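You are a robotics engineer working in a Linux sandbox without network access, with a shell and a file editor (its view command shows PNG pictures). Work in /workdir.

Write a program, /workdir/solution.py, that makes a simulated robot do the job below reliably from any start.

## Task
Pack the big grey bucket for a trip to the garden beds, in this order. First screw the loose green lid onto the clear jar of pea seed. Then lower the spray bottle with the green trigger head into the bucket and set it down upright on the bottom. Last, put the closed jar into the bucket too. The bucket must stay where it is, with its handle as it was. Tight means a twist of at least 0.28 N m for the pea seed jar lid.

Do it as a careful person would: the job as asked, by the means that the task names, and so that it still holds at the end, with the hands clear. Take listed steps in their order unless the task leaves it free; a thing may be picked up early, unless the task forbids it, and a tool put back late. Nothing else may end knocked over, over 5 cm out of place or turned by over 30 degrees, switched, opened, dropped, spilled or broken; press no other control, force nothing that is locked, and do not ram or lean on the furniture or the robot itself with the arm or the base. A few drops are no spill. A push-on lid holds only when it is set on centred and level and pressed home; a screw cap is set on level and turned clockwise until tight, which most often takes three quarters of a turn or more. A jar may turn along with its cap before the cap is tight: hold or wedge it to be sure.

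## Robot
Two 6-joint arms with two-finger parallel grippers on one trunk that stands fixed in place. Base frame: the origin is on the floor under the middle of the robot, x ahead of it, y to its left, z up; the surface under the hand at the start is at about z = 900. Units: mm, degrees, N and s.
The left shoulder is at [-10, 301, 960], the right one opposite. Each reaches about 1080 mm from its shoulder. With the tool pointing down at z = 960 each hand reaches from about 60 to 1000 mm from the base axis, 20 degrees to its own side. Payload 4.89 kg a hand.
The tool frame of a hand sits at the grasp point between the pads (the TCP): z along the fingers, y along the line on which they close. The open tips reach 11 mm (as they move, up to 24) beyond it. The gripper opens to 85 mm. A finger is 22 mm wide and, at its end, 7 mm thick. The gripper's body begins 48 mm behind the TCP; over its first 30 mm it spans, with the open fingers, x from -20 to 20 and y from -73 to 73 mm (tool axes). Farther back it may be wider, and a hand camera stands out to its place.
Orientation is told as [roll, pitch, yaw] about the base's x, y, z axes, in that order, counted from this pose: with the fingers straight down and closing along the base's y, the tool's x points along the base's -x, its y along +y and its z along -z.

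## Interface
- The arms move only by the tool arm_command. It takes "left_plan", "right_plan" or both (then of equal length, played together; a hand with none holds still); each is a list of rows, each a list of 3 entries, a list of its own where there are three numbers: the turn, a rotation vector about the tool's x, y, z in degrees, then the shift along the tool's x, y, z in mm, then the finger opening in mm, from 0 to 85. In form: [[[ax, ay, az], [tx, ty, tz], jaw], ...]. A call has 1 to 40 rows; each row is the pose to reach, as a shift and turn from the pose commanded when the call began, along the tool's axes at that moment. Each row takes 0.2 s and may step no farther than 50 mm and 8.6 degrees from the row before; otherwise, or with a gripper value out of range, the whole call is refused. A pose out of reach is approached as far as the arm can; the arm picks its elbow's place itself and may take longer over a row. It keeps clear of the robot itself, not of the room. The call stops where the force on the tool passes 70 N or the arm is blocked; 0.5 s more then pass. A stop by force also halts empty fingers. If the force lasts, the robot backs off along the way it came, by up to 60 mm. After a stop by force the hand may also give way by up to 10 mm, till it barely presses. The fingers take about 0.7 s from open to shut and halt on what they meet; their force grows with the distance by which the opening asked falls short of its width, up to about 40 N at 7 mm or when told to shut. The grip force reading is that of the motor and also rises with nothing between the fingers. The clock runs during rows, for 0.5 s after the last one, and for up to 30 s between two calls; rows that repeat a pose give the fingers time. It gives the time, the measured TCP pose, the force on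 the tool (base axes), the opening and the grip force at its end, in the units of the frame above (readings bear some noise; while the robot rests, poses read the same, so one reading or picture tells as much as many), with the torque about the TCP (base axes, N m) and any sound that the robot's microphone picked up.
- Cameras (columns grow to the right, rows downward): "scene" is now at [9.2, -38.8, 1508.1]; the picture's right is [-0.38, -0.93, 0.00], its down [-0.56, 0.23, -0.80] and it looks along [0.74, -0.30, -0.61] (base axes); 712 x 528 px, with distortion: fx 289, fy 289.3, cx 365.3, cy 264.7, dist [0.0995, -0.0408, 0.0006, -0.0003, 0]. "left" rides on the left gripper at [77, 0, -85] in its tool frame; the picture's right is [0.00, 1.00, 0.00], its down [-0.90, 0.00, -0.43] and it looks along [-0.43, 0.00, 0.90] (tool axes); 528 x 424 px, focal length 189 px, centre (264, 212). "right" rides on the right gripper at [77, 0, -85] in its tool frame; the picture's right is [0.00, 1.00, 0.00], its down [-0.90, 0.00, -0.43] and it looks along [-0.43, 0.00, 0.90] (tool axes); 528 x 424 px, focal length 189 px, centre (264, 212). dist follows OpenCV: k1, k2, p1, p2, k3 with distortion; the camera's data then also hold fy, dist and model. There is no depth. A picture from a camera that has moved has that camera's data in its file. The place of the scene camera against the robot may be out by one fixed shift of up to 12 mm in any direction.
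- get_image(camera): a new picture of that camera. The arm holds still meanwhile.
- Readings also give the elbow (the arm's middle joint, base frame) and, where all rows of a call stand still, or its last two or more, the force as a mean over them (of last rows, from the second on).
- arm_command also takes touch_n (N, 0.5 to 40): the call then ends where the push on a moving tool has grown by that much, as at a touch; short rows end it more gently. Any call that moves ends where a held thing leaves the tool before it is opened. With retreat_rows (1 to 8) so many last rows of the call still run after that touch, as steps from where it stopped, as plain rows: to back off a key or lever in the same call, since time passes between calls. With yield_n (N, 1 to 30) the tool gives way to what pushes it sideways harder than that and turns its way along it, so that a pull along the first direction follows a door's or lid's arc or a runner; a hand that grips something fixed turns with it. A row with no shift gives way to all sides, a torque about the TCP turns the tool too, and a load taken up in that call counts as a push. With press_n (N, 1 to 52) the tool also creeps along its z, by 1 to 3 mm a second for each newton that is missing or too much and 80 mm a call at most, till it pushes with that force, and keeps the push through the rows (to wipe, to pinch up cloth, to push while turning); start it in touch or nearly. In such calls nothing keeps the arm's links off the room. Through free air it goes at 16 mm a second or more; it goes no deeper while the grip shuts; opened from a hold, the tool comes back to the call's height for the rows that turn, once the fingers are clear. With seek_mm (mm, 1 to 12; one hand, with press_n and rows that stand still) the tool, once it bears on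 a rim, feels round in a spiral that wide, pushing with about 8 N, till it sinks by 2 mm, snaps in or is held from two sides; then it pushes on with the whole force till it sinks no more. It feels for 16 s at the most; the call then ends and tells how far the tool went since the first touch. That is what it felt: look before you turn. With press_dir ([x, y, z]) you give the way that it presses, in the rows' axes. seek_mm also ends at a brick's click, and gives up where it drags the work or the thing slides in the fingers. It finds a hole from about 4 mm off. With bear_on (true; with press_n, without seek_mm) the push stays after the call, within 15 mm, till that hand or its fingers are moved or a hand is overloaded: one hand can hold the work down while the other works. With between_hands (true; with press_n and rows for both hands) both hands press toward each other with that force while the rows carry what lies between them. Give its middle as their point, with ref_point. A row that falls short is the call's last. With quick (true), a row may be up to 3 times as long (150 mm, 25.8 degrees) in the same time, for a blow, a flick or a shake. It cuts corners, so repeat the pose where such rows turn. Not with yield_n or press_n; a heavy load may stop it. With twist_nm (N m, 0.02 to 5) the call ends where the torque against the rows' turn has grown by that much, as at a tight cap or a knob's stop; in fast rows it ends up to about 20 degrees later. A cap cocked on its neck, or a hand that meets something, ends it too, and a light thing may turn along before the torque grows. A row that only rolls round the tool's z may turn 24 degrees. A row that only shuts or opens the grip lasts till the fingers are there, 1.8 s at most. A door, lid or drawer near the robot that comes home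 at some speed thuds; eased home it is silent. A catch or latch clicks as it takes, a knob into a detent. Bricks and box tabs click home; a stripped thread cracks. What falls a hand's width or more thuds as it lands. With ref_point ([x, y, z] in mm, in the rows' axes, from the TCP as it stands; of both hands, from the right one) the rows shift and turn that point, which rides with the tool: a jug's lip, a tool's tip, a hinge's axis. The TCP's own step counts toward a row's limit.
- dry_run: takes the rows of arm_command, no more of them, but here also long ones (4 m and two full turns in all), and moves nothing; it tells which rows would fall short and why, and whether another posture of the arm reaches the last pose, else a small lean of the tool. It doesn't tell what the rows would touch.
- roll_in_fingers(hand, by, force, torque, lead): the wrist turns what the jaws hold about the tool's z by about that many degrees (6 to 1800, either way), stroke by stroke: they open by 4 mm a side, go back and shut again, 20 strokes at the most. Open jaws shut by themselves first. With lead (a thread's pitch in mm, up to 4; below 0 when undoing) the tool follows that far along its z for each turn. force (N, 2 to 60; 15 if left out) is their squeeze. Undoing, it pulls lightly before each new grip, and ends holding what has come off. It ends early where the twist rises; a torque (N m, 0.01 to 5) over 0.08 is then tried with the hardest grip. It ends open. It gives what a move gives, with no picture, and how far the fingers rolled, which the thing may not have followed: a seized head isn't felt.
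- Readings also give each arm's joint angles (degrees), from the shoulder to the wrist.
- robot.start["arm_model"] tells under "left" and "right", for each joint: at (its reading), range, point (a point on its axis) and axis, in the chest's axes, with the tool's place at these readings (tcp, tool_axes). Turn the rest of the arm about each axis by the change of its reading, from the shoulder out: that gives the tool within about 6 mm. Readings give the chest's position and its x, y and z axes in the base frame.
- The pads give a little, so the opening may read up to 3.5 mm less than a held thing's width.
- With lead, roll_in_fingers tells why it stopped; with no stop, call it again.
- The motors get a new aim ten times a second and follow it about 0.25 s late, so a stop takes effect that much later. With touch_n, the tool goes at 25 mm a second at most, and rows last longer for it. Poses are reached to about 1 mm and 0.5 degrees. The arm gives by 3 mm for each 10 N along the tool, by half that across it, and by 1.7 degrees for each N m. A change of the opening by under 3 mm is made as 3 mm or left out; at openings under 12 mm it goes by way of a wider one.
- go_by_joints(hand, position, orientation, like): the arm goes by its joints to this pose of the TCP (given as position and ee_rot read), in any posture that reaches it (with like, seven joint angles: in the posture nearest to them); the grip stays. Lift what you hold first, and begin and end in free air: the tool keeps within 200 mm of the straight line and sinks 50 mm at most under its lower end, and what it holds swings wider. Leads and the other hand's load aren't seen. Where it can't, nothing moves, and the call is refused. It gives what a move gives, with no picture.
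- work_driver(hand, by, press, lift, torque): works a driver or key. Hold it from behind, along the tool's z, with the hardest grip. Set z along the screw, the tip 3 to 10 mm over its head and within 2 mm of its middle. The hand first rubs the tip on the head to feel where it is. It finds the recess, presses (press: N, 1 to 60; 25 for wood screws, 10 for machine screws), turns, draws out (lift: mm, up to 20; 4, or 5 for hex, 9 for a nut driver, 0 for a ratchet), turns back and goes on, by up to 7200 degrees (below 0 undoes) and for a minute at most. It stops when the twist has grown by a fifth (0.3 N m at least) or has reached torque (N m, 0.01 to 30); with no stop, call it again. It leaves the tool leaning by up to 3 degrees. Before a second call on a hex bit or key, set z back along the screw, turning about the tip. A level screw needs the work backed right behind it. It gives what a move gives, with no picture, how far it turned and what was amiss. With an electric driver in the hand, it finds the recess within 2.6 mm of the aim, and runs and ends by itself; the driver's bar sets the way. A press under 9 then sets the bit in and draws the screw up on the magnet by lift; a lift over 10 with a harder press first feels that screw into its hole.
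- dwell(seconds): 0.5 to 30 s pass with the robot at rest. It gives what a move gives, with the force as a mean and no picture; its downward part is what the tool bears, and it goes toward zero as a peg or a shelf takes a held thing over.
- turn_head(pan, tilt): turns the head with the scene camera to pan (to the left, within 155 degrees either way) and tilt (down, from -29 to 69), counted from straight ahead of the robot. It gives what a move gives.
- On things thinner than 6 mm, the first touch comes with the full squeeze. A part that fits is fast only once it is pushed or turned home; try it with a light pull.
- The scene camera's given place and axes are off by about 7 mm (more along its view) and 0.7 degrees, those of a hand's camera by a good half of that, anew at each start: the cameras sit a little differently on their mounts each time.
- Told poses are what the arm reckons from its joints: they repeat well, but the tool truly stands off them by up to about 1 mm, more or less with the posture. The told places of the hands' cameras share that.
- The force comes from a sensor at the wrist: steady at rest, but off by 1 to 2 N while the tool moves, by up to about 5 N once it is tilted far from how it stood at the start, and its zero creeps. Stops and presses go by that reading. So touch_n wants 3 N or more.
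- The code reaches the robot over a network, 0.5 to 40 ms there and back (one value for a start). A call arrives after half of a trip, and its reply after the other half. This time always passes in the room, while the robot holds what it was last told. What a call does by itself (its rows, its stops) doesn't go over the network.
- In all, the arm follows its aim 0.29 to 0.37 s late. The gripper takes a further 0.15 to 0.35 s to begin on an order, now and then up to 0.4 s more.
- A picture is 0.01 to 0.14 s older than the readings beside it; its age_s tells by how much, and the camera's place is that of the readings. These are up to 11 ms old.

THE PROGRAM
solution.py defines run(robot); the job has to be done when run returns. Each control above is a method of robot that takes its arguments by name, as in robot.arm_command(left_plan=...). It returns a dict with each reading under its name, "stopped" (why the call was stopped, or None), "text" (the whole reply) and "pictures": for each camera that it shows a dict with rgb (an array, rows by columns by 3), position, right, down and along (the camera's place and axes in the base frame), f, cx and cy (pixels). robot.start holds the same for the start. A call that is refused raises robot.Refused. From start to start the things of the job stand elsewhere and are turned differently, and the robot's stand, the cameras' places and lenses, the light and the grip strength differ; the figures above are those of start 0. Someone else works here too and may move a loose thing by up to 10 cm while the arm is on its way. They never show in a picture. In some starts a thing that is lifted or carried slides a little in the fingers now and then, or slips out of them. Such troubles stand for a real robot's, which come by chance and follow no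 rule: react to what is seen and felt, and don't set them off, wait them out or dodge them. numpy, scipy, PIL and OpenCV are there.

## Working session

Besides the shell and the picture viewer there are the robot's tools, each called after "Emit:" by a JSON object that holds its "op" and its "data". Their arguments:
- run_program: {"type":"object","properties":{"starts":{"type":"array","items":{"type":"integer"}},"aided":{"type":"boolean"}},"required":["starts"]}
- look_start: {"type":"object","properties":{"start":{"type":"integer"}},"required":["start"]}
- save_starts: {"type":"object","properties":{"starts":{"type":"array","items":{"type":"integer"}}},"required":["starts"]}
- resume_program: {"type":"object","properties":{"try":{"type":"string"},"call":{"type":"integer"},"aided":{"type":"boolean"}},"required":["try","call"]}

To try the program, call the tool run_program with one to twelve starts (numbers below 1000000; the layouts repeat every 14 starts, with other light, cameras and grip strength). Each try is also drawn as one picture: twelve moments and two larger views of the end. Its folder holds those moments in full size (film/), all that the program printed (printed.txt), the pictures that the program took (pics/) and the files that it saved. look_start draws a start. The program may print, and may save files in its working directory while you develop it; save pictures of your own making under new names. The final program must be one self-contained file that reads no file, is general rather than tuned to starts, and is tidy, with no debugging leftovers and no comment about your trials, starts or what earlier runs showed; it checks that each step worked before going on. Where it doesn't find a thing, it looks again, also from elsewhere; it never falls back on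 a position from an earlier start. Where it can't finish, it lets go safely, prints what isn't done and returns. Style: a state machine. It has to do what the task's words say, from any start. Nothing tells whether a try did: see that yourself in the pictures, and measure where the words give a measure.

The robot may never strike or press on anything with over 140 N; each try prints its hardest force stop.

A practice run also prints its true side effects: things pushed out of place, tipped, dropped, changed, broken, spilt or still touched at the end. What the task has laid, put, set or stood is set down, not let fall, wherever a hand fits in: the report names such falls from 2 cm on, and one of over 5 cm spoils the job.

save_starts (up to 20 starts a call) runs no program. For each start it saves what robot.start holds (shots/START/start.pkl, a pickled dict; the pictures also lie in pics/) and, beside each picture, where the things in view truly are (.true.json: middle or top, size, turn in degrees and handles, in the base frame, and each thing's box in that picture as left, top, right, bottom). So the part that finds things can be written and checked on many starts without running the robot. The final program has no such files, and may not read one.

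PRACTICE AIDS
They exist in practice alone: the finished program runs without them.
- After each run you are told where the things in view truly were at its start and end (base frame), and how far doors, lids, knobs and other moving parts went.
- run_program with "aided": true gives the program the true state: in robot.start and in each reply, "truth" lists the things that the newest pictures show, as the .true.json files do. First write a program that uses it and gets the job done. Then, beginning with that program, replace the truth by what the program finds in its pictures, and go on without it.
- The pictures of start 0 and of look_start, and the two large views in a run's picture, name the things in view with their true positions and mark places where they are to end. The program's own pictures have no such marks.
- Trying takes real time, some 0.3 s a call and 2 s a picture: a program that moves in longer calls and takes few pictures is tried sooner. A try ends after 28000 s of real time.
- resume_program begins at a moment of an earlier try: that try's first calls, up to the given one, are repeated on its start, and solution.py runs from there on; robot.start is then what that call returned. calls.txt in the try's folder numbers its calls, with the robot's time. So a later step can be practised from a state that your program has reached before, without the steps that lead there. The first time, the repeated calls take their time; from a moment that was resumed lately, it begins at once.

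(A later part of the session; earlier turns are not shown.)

```bash
cd /workdir && cat dev/build.sh && wc -l src/*.py && cat src/a_head.py && cat src/f_job.py
```

```text
#!/bin/bash
cd /workdir; if [ "$1" = dev ]; then cat src/*.py dev/tail.py $2 > solution.py; else cat src/*.py > solution.py; fi; python3 -c "import ast;ast.parse(open('/workdir/solution.py').read())"; wc -l solution.py
  153 src/a_head.py
  385 src/b_vision.py
  116 src/c_room.py
  132 src/d_plan.py
  145 src/e_hand.py
  483 src/f_job.py
 1414 total
"""Pack the bucket: screw the lid onto the pea jar, stand the spray bottle in the bucket, add the jar.

Lengths are in mm and angles in degrees, in the base frame unless a name says otherwise.
"""
import copy
import itertools
import math
from collections import namedtuple

import cv2
import numpy as np
from scipy.optimize import differential_evolution, least_squares
from scipy.spatial.transform import Rotation

# ---------------------------------------------------------------------------------------------
# The things. Heights count from the surface that a thing stands on.
# ---------------------------------------------------------------------------------------------
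TABLE, TABLE_EDGE = 900.0, 330.0
TABLE_TOP = np.array([[300.0, -800.0], [1100.0, 600.0]])  # the corners of the part that is searched
NEARBY = 170.0                                           # how far from its last place a thing is looked for

LID_RADIUS, LID_HEIGHT = 28.75, 15.2
JAR_RADIUS, JAR_HEIGHT, JAR_CLOSED_HEIGHT = 34.0, 103.0, 106.8
BAND_RADIUS, BAND_HEIGHT = 27.0, 87.7                    # the green band under the jar's neck
BOTTLE_RADIUS, BOTTLE_HEIGHT = 37.0, 225.0
HEAD_MIDDLE = 212.0                                      # of the bottle's trigger head
LID_GRIP, JAR_GRIP, HEAD_GRIP = 23.5, 104.0, 205.0       # where the TCP is when each is held
BUCKET_HEIGHT, BUCKET_FLOOR = 265.0, 4.0
BUCKET_FOOT_RADIUS, BUCKET_RIM_RADIUS, BUCKET_FLARE = 101.0, 136.0, 0.11

UP = np.array([0.0, 0.0, 1.0])
FINGERS_DOWN = np.diag([-1.0, 1.0, -1.0])
CAMERA_ON_TOOL = np.array([77.0, 0.0, -85.0])
LINK_RADIUS, TRUNK_RADIUS = 48.0, 140.0
ROOMY, TIGHT = 30.0, 3.0                                 # the room that is wished for, and the least that will do
STAND_OFF = 60.0                                         # how far short of a grip the hand has a last look
RELEASE_OPENING = {"lid": 72.0, "jar": 68.0, "bottle": 42.0}


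class Trouble(Exception):
    """A step did not work."""


# ---------------------------------------------------------------------------------------------
# Geometry
# ---------------------------------------------------------------------------------------------
def unit(v):
    return v / np.linalg.norm(v, axis=-1, keepdims=True)


def wrap(angle):
    return (angle + 180.0) % 360.0 - 180.0


def turn(axis, angle):
    return Rotation.from_rotvec(np.multiply(axis, angle), degrees=True).as_matrix()


def toward(heading):
    return np.array([math.cos(math.radians(heading)), math.sin(math.radians(heading)), 0.0])


def heading_of(v):
    return math.degrees(math.atan2(v[1], v[0]))


def at_height(p, z):
    return np.array([p[0], p[1], z], float)


def apart(a, b):
    """Distance as seen from above."""
    return math.hypot(a[0] - b[0], a[1] - b[1])


def circle(radius, z, count=48):
    a = np.linspace(0.0, 2.0 * math.pi, count, endpoint=False)
    return np.c_[radius * np.cos(a), radius * np.sin(a), np.full(count, float(z))]


def lattice(xs, ys, zs):
    return np.stack(np.meshgrid(xs, ys, zs, indexing="ij"), -1).reshape(-1, 3).astype(float)


def rounded_box(low, high, radius):
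    directions = unit(np.array([d for d in lattice(*[(-1, 0, 1)] * 3) if d.any()]))
    corners = lattice(*zip(np.add(low, radius), np.subtract(high, radius)))
    return (corners[:, None] + radius * directions).reshape(-1, 3)


class Place(namedtuple("Place", "p R")):
    """Position and axes of a thing or a tool, or an array of them."""

    def carry(self, points):
        return points @ np.swapaxes(self.R, -1, -2) + (self.p if self.p.ndim == 1 else self.p[..., None, :])

    def local(self, points):
        return (points - self.p) @ self.R

    def then(self, inner):
        """The place of something that has the place inner in this one's frame."""
        return Place(self.p + (self.R @ inner.p[..., None])[..., 0], self.R @ inner.R)

    def inverse(self):
        return Place(-self.p @ self.R, self.R.T)

    @property
    def heading(self):
        return aim_of(self)[5]

    @property
    def tilt(self):
        return math.degrees(math.acos(np.clip(self.R[2, 2], -1.0, 1.0)))


def standing(x, y, z=TABLE, heading=0.0):
    return Place(np.array([x, y, z], float), turn(UP, heading))




# An aim is six numbers: a position, a tilt about x and y, and a heading. It places the thing in
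# the hand or, if there is none, the upright counterpart of the tool.
def place_of(aims):
    flat = np.reshape(aims, (-1, 6))
    tilts = Rotation.from_rotvec(flat[:, 3:] * (1, 1, 0), degrees=True)
    turns = tilts * Rotation.from_rotvec(flat[:, 3:] * (0, 0, 1), degrees=True)
    return Place(aims[..., :3], turns.as_matrix().reshape(aims.shape[:-1] + (3, 3)))


def aim_of(place):
    tilt = unit(np.cross(UP, place.R[:, 2]) + (1e-12, 0.0, 0.0)) * place.tilt
    return np.r_[place.p, tilt[:2], heading_of(turn(tilt, 1.0).T @ place.R[:, 0])]


def aim(p, heading, lean=0.0, bearing=None):
    """An aim whose lower end swings out by lean toward a bearing, by default toward its heading."""
    bearing = np.radians(heading if bearing is None else bearing)
    angles = np.stack(np.broadcast_arrays(lean * np.sin(bearing), -lean * np.cos(bearing), heading), -1)
    return np.concatenate(np.broadcast_arrays(np.asarray(p, float), angles), -1)


def raised(aims, by):
    return aims + (0.0, 0.0, by, 0.0, 0.0, 0.0)


def between(waypoints, counts):
    """Aims along straight legs between waypoints, so many to each leg."""
    legs = [waypoints[..., :1, :]]
    for i, count in enumerate(counts):
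        shares = np.linspace(0.0, 1.0, count + 1)[1:, None]
        legs.append(waypoints[..., i:i + 1, :] * (1.0 - shares) + waypoints[..., i + 1:i + 2, :] * shares)
    return np.concatenate(legs, -2)


# ---------------------------------------------------------------------------------------------
# The job
# ---------------------------------------------------------------------------------------------
GRIP_WIDTH = {"lid": 57.0, "jar": 57.0, "bottle": 24.0}
APPROACH_OPENING = {"lid": 78.0, "jar": 78.0, "bottle": 60.0}
HELD_SHAPE = {"lid": LID_SHAPE, "jar": CAPPED_SHAPE, "bottle": HEAD_SHAPE}
LID_SEATED = TABLE + 94.5                                # the height of the lid's lower edge as the thread begins
SNUG_TWIST, TIGHT_TWIST = 0.15, 0.38                     # N m; the latter has a margin over the 0.28 that is asked
SPARE_SPOTS = lattice([570, 500], [300, 380, 220], [TABLE])   # in front of the left shoulder
MOST_SETBACKS = 10


def turned_about(place, heading, most):
    """A standing place at a heading, and at others that are farther and farther from it."""
    return [standing(*place.p, heading + by) for by in sorted(range(-most, most + 1, 20), key=abs)]


class Job:
    """The state machine. Each state is a method that returns the next."""

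    def __init__(self, robot):
        self.robot, self.readings, self.things = robot, dict(robot.start), {}
        self.left, self.right = (Hand(robot, side, self.readings, self.things) for side in ("left", "right"))
        self.scene = Camera(robot.start["pictures"]["scene"])
        self.calibrated, self.homes = set(), {}          # homes: where each thing was picked up
        self.capped = self.closed = False                # whether the lid sits on the jar, and whether it is tight
        self.turned = self.free_torque = 0.0             # the lid's turn since it was seated; the zero of its twist

    # ----- finding the things -----
    def find(self, name, view, unturned=False):
        """Looks for a thing near its last place, or all over the table if it has none."""
        known = self.things.get(name)
        bounds, floor = region(known and known.p), TABLE + (BUCKET_FLOOR if self.packed(name) else 0.0)
        finder = {"bucket": find_bucket, "bottle": find_bottle, "lid": find_lid,
                  "jar": find_closed_jar if self.capped else find_open_jar}[name]
        if name in ("lid", "jar") and "bottle" in self.things and not known:
            view = view.without(HEAD_SHAPE, self.things["bottle"])
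        if known and (name != "bottle" or unturned or self.packed(name)):
            return finder(view, bounds, floor, known.heading)
        return finder(view, bounds, floor)

    def packed(self, name):
        return (name != "bucket" and {name, "bucket"} <= self.things.keys()
                and apart(self.things[name].p, self.things["bucket"].p) < BUCKET_FOOT_RADIUS)

    def overviews(self):
        """Pictures of the table, first from the head and then from the raised hands."""
        for pan, tilt in ((-10, 38), (-30, 42), (15, 45)):
            self.robot.turn_head(pan=pan, tilt=tilt)
            yield View(self.robot.get_image(camera="scene")["pictures"]["scene"], self.scene)
        for hand, ys in ((self.left, (330, 100)), (self.right, (-450, -200, 0))):
            for y in ys:
                hand.travel(*(aim((x, y, 1330.0), 0.0, 15.0) for x in (680, 620, 560, 500)))
                view = hand.look()
                if y == ys[-1]:
                    hand.park()
                yield view
        if "bucket" in self.things:
            self.right.travel(*self.lookouts(self.right, 0.0))
            yield self.right.look()

    def lookouts(self, hand, aside):
        """Aims from which a hand's camera sees down into the bucket."""
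        middle = self.things["bucket"].p
        bearing = hand.arm.bearing(middle)
        eye = middle + (BUCKET_HEIGHT + 150.0) * UP + aside * toward(bearing + 90.0)
        return [camera_at(eye, bearing + turned, lean, bearing)
                for turned, lean in ((0, 0), (60, 15), (-60, 15), (130, 20), (-130, 20), (130, 35), (-130, 35))]

    def vantages(self, hand, name, turned, farther):
        if self.packed(name):
            return self.lookouts(hand, turned)
        place = self.things[name]
        height, leans, distance = {"lid": (8, (0, 15), 200), "jar": (95, (0, 15), 200),
                                   "bottle": (HEAD_MIDDLE, (20, 35), 190),
                                   "bucket": (BUCKET_HEIGHT, (30, 45), 310)}[name]
        return [vantage(place.p + height * UP, hand.arm.bearing(place.p) + turned + aside, lean, distance + more)
                for more in (farther, farther + 70) for aside in (0, 25, -25) for lean in leans]

    def locate(self, hand, name, turned=0.0, farther=0.0):
        """Measures a thing from close by with a hand's camera, following it if it was moved."""
        for aside in (0.0, 30.0, -30.0, 0.0):
            expected = self.things[name]
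            hand.travel(*self.vantages(hand, name, turned + aside, farther))
            sighting = self.find(name, hand.look())
            if sighting:
                self.things[name] = sighting.place
                if apart(sighting.place.p, expected.p) < 60.0:
                    return sighting
        del self.things[name]
        raise Trouble(f"the {name} is not to be seen")

    def confirm(self, name, view):
        """Has a last look at a thing that a hand is about to touch, and gives its place."""
        sighting, expected = self.find(name, view, unturned=True), self.things[name]
        if not sighting:
            raise Trouble(f"the {name} is not in front of the hand")
        self.things[name] = sighting.place
        if apart(sighting.place.p, expected.p) > 12.0 or abs(wrap(sighting.place.heading - expected.heading)) > 10.0:
            raise Trouble(f"the {name} is not where it was")
        return sighting.place

    def calibrate_camera(self, hand):
        """Sees the standing jar from several sides and distances to learn how the hand's camera sits."""
        place = calibrate(hand.camera, [self.locate(hand, "jar", turned, farther)
                                        for turned, farther in ((0, 60), (100, -40), (0, -40), (-100, 20))])
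        if not place:
            raise Trouble("the jar did not keep its place")
        self.things["jar"] = place
        self.calibrated.add(hand)

    # ----- handling -----
    def choose_grip(self, hand, load, places):
        """Of places that are all the same for a round thing, adopts the first with room to grip it. Tells that room."""
        def room(place):
            fingers = place.then(load.grip).R[:, 2]
            shifts = [-STAND_OFF * fingers, -30.0 * fingers, 10.0 * UP, STAND_OFF * UP]
            return min(hand.room([aim_of(Place(place.p + shift, place.R)) for shift in shifts], load).min(), ROOMY)

        self.things[load.name] = max(places, key=room)
        return room(self.things[load.name])

    def take(self, hand, load):
        """Grips a standing thing and lifts it clear of the table."""
        name = load.name
        hand.travel(short_of(self.things[name].then(load.grip), STAND_OFF))
        hand.set_fingers(APPROACH_OPENING[name])
        tool = self.confirm(name, hand.look()).then(load.grip)
        hand.move(short_of(tool, 0.7 * STAND_OFF), short_of(tool, 0.0), step=5.0, touch_n=8.0)
        hand.set_fingers(0.0)
        NOTE("grip", hand.gap, hand.reading("wrist_force"), hand.reading("wrist_torque"))
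        if abs(hand.gap - GRIP_WIDTH[name]) > 4.0:
            raise Trouble(f"the fingers missed the {name}")
        hand.load, self.homes[name] = load, self.things[name]
        hand.go([raised(hand.aim, 25.0)], 8.0)
        if self.check_load(hand) > 10.0:
            raise Trouble(f"the {name} slid in the fingers as it was lifted")

    @staticmethod
    def holds(hand):
        return hand.load.name is not None and abs(hand.gap - GRIP_WIDTH[hand.load.name]) < 6.0

    def check_load(self, hand, view=None):
        """Makes sure that a hand still has its load and notes how it sits in the fingers.

        Tells how far the load slid: infinitely far if it cannot be made out.
        """
        name, grip = hand.load
        view = view or hand.look()
        if not self.holds(hand):
            raise Trouble(f"the {name} slipped out of the fingers")
        sighting = find_in_hand(view, hand.tool, grip, HELD_SHAPE[name],
                                BETWEEN_PADS_AND_TIPPING if name == "lid" else BETWEEN_PADS)
        NOTE("in hand", name, hand, sighting)
        if not sighting:
            return math.inf
        hand.load = Load(name, sighting.place)
        return np.linalg.norm(sighting.place.p - grip.p)

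    def set_down(self, hand, path):
        """Lowers the load along a path until the surface at its end bears it, lets go and withdraws."""
        name, floor = hand.load.name, path[-1]
        hand.move(*(step for step in path if step[2] > floor[2] + 35.0), raised(floor, 30.0), step=5.0, touch_n=10.0)
        self.check_load(hand)
        touched = hand.follow([floor, raised(floor, -15.0)], step=2.0, touch_n=4.0)
        NOTE("touch", touched, hand.aim, hand.reading("wrist_force"))
        if not touched:
            raise Trouble(f"the {name} did not come to stand")
        self.things[name] = place_of(np.r_[hand.aim[:2], floor[2:5], hand.aim[5]])
        hand.set_fingers(RELEASE_OPENING[name])
        hand.load = NO_LOAD
        hand.withdraw()

    def put(self, hand, spot):
        """Carries the load to an aim on the table and leaves it there."""
        hand.travel(raised(spot, STAND_OFF))
        self.check_load(hand)
        self.set_down(hand, [spot])

    def stow(self, hand, plan):
        """Carries the load over the rim, planning anew if it slides, and stands it in the bucket."""
        legs = hand.legs_to(plan.path[0])
        while legs:
            hand.go(legs.pop(0))
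            slide = self.check_load(hand)
            if slide > 5.0:
                plan = plan_lowering(hand.arm, hand.load, self.things, plan.path[0][5])
                NOTE("replan", plan.room, plan.path[0])
                if plan.room < TIGHT or math.isinf(slide):
                    raise Trouble(f"the {hand.load.name} has slid too far in the fingers")
                legs = hand.legs_to(plan.path[0])
        name = hand.load.name
        self.set_down(hand, plan.path)
        hand.set_fingers(85.0)
        sighting = self.find(name, hand.look()) or self.locate(hand, name)
        self.things[name] = sighting.place
        if not self.packed(name):
            raise Trouble(f"the {name} does not stand in the bucket")

    def free(self, hand):
        """Puts back what a hand holds and takes the hand out of the way."""
        if self.holds(hand) and not (hand.load.name == "lid" and self.capped):
            hand.withdraw()
            self.put(hand, aim_of(self.homes[hand.load.name]))
        elif hand.opening < 85.0:
            hand.set_fingers(RELEASE_OPENING.get(hand.load.name, 85.0))
        hand.load = NO_LOAD
        hand.withdraw()
        if hand.aim[2] < TABLE + BUCKET_HEIGHT:
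            hand.travel(*(raised(hand.aim, by) for by in (200.0, 150.0, 100.0, 50.0, 0.0)))
        hand.set_fingers(85.0)
        hand.park()

    def lay_lid(self, tilt):
        """Takes the lid with leaning fingers and puts it down in a clear spot, tilted from lying level."""
        hand, lid, load = self.left, self.things["lid"], Load("lid", corner_grip(45.0))
        places = turned_about(lid, 0.0, 180)
        if lid.tilt > 45.0:
            places = [on_edge(lid.carry(LID_HEIGHT / 2.0 * UP), lid.heading + by) for by in (0.0, 180.0)]
        if self.choose_grip(hand, load, places) < TIGHT:
            raise Trouble("there is no room to take the lid")
        self.take(hand, load)
        lowest = place_of(aim(np.zeros(3), 0.0, tilt)).carry(LID_SHAPE[0])[:, 2].min()
        spots = [aim(p - lowest * UP, heading, tilt) for p in SPARE_SPOTS for heading in range(90, 271, 15)]
        self.put(hand, max(spots, key=lambda spot: min(hand.room([raised(spot, 10.0), raised(spot, STAND_OFF)]).min(), ROOMY)))

    def twist(self):
        """The torque with which the lid resists a clockwise turn, in N m."""
        hand = self.left
        lever = (hand.tool.p - hand.aim[:3]) / 1000.0
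        return (hand.reading("wrist_torque") + np.cross(lever, hand.reading("wrist_force")))[2] - self.free_torque

    def stroke(self):
        """The headings between which the left hand can turn the lid clockwise without meeting anything."""
        hand = self.left
        above = aim(at_height(self.things["jar"].p, LID_SEATED), hand.aim[5])
        wrist = hand.arm.solve(place_of(above).then(hand.load.grip), False)[0][6]
        headings = above[5] - wrist + np.arange(165.0, -166.0, -5.0)
        tools = place_of(aim(above[:3], headings[:, None])).then(hand.load.grip)
        others = {name: self.things[name] for name in ("bucket", "bottle")}
        clear = hand.arm.room(tools, others, hand.gap)[:, 0] > 12.0
        runs = [list(run) for free, run in itertools.groupby(range(len(clear)), clear.__getitem__) if free]
        longest = max(runs, key=len, default=[])
        if len(longest) < 6:
            raise Trouble("there is no room to turn the lid")
        return headings[longest[0]], headings[longest[-1]]

    def regrip_lid(self, back):
        """Lets go of the seated lid and grips it afresh, squarely and so far anticlockwise."""
        hand, lid = self.left, self.left.aim
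        hand.set_fingers(RELEASE_OPENING["lid"])
        hand.load = Load("lid", grip_at(LID_GRIP))
        hand.go([lid, lid + (0, 0, 0, 0, 0, back)])
        hand.set_fingers(0.0)

    # ----- states -----
    def survey(self):
        self.left.park()
        self.right.park()
        missing = [name for name in ("bucket", "bottle", "jar", "lid")[:3 if self.capped else 4]
                   if name not in self.things]
        for view in self.overviews() if missing else ():
            for name in list(missing):
                sighting = self.find(name, view)
                if sighting:
                    self.things[name] = sighting.place
                    missing.remove(name)
            if not missing:
                break
        if "lid" in self.homes and not self.closed and ("jar" if self.capped else "lid") in missing:
            self.capped, self.turned = not self.capped, 0.0      # a lid that fell may have come down on the jar
        if missing:
            raise Trouble("not found: " + ", ".join(missing))
        return self.measure

    def measure(self):
        hand = self.right
        if hand not in self.calibrated:
            self.calibrate_camera(hand)
        elif not self.closed:
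            self.locate(hand, "jar")
        self.locate(hand, "bucket")
        if not self.packed("bottle"):
            self.locate(hand, "bottle")
        if not self.closed:
            hand.park()
            if self.left not in self.calibrated:
                self.calibrate_camera(self.left)
            return self.hold_jar if self.capped else self.take_lid
        return self.pack_bottle if not self.packed("bottle") else self.pack_jar if not self.packed("jar") else self.inspect

    def take_lid(self):
        hand, load = self.left, Load("lid", grip_at(LID_GRIP))
        lid = self.locate(hand, "lid")
        if lid.place.tilt < 45.0 and is_hollow(lid):
            return self.turn_lid_over
        if lid.place.tilt > 45.0 or self.choose_grip(hand, load, turned_about(lid.place, 0.0, 80)) < 10.0:
            return self.shift_lid
        self.take(hand, load)
        return self.hold_jar

    def turn_lid_over(self):
        self.lay_lid(-124.0)                             # on its edge and past its balance, it settles top up
        return self.take_lid

    def shift_lid(self):
        self.lay_lid(0.0)
        return self.take_lid

    def hold_jar(self):
        hand = self.right
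        others = {name: self.things[name] for name in ("bucket", "bottle")}

        def approach(heading):
            return np.array([aim(at_height(self.things["jar"].p - back * toward(heading), TABLE + up),
                                 heading + 180.0, LEVEL_LEAN, heading) for back, up in ((100, 150), (70, 59), (0, 59))])

        def room(heading):
            path = raised(between(approach(heading), (3, 3)), 10.0)
            return min(room_along(hand.arm, path, NO_LOAD, others, 85.0, True).min(), 35.0)

        heading = max((30, 40, 20, 50, 10, 60, 0, 70, 80), key=room)
        NOTE("hold", heading, room(heading))
        if room(heading) < TIGHT:
            raise Trouble("there is no room to hold the jar")
        if not hand.flipped:
            hand.change_posture(WRIST_TURNED, True)
        hand.travel(approach(heading)[0])
        self.confirm("jar", hand.look())
        hand.move(approach(heading)[1], step=20.0)
        hand.move(approach(heading)[2], step=5.0, touch_n=6.0)
        hand.set_fingers(0.0)
        if abs(hand.gap - 2.0 * JAR_RADIUS) > 4.0:
            raise Trouble("the fingers missed the jar")
        return self.reach_lid if self.capped else self.seat_lid

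    def seat_lid(self):
        hand = self.left
        self.check_load(hand)
        heading = self.stroke()[0]
        hand.travel(aim(at_height(self.things["jar"].p, LID_SEATED + 55.0), heading))
        view = hand.look()
        self.check_load(hand, view)
        seat = aim(at_height(self.confirm("jar", view).p, LID_SEATED), heading)
        hand.move(raised(seat, 22.0), step=10.0)
        self.check_load(hand)
        hand.move(raised(seat, 18.0), step=10.0)
        self.free_torque += self.twist()
        touched = hand.follow([raised(seat, -10.0)], step=2.0, touch_n=4.0)
        NOTE("seat", touched, hand.aim, hand.reading("wrist_force"))
        if touched and hand.aim[2] > LID_SEATED + 4.0:
            hand.keep_still(press_n=8.0, press_dir=(-UP @ hand.tool.R).tolist(), seek_mm=5.0)
            NOTE("seek", hand.aim, hand.reading("wrist_force"))
        if not (touched and self.holds(hand)) or hand.aim[2] > LID_SEATED + 4.0:
            raise Trouble("the lid did not go over the jar's neck")
        self.capped, self.turned = True, 0.0
        del self.things["lid"]
        if np.linalg.norm(hand.load.grip.p - LID_GRIP * UP) > 3.0:
            self.regrip_lid(0.0)
        return self.screw_lid

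    def reach_lid(self):
        hand = self.left
        hand.load = Load("lid", grip_at(LID_GRIP))
        heading = self.stroke()[0]
        hand.travel(aim(at_height(self.things["jar"].p, LID_SEATED + STAND_OFF), heading))
        seat = aim(at_height(self.confirm("jar", hand.look()).p, LID_SEATED - 2.0), heading)
        hand.set_fingers(APPROACH_OPENING["lid"])
        hand.move(raised(seat, 30.0), seat, step=5.0, touch_n=6.0)
        self.free_torque += self.twist()
        hand.set_fingers(0.0)
        return self.screw_lid

    def screw_lid(self):
        hand = self.left
        first, last = self.stroke()
        used, snug = 0.0, False
        for _ in range(60):
            if not self.holds(hand):
                raise Trouble("the fingers lost the lid")
            if self.twist() > TIGHT_TWIST or self.turned > 900.0:
                break
            if used > first - last - 10.0:
                self.regrip_lid(used)
                used = 0.0
            before, tool = hand.aim, hand.tool
            axis = -UP @ tool.R
            if snug:
                angles, options = [2.0, 4.0, 4.0, 4.0], {}
            else:
                angles = np.arange(5.0, min(first - last - used, 91.0), 5.0)
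                options = {"press_n": 6.0, "press_dir": axis.tolist(), "twist_nm": SNUG_TWIST}
            stopped = hand.command(np.outer(angles, axis), np.zeros((len(angles), 3)),
                                   ref_point=tool.local(before[:3]).tolist(), **options)
            step = wrap(before[5] - hand.aim[5])
            self.turned, used, snug = self.turned + step, used + step, bool(stopped) or abs(self.twist()) > SNUG_TWIST
            hand.trail = []
            NOTE("twist", self.turned, self.twist(), hand.aim[2], snug, self.right.reading("wrist_torque")[2])
        self.closed = self.twist() > TIGHT_TWIST and self.turned > 120.0
        if self.closed:
            return self.leave_jar
        hand.go([hand.aim, hand.aim + (0, 0, 0, 0, 0, used)])
        self.turned -= used
        self.capped = bool(hand.follow([raised(hand.aim, 30.0)], step=2.0, touch_n=5.0))
        hand.trail = []
        raise Trouble("the lid's thread did not take")

    def leave_jar(self):
        self.free(self.left)
        self.free(self.right)
        return self.measure

    def pack_bottle(self):
        hand = self.right
        bottle = self.things["bottle"]
        across = wrap(2.0 * (bottle.heading + 90.0 - hand.arm.bearing(bottle.p))) / 2.0
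        self.locate(hand, "bottle", np.clip(across, -55.0, 55.0))
        plan = max((plan_head_grip(hand.arm, self.things, side, camera) for side in (0, 180) for camera in (0, 180)),
                   key=lambda p: p.room)
        NOTE("plan", plan.room, plan.path[0], short_of(plan.load.grip, 0.0))
        if plan.room < 0.0:
            raise Trouble("there is no way into the bucket for the bottle")
        self.take(hand, plan.load)
        self.stow(hand, plan)
        return self.pack_jar

    def pack_jar(self):
        load = Load("jar", grip_at(JAR_GRIP))
        plans = {hand: plan_lowering(hand.arm, load, self.things) for hand in (self.right, self.left)}
        hand = self.right if plans[self.right].room > plans[self.left].room - 2.0 else self.left
        NOTE("plan", hand.side, plans[hand].room, plans[hand].path[0])
        if plans[hand].room < TIGHT:
            raise Trouble("there is no room for the jar beside the bottle")
        (self.left if hand is self.right else self.right).park()
        jar = self.locate(hand, "jar").place
        self.choose_grip(hand, load, turned_about(jar, hand.arm.bearing(jar.p), 100))
        self.take(hand, load)
        self.stow(hand, plans[hand])
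        return self.inspect

    def inspect(self):
        self.left.park()
        self.locate(self.right, "bottle")
        if not (self.packed("bottle") and self.packed("jar")):
            raise Trouble("bottle and jar do not both stand in the bucket")
        self.right.park()
        print("Done: the lid is tight, and the bottle and the jar stand in the bucket.")
        return None

    def recover(self):
        self.free(self.left)
        self.free(self.right)
        for name in [name for name in self.things if name != "bucket" and not self.packed(name)]:
            del self.things[name]
        return self.survey

    def give_up(self):
        for hand in (self.left, self.right):
            try:
                self.free(hand)
            except (Trouble, self.robot.Refused) as trouble:
                print(f"give_up: {trouble}")
        steps = {"screwing the lid on": self.closed, "packing the bottle": self.packed("bottle"),
                 "packing the jar": self.packed("jar"), "the last check": False}
        print("Not done: " + ", ".join(step for step, done in steps.items() if not done))
        return None

    def run(self):
        state, setbacks = self.survey, 0
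        while state:
            NOTE("state", state.__name__, self)
            try:
                state = state()
            except (Trouble, self.robot.Refused) as trouble:
                print(f"{state.__name__}: {trouble}")
                setbacks += 1
                state = self.recover if setbacks <= MOST_SETBACKS else self.give_up


def run(robot):
    Job(robot).run()
```

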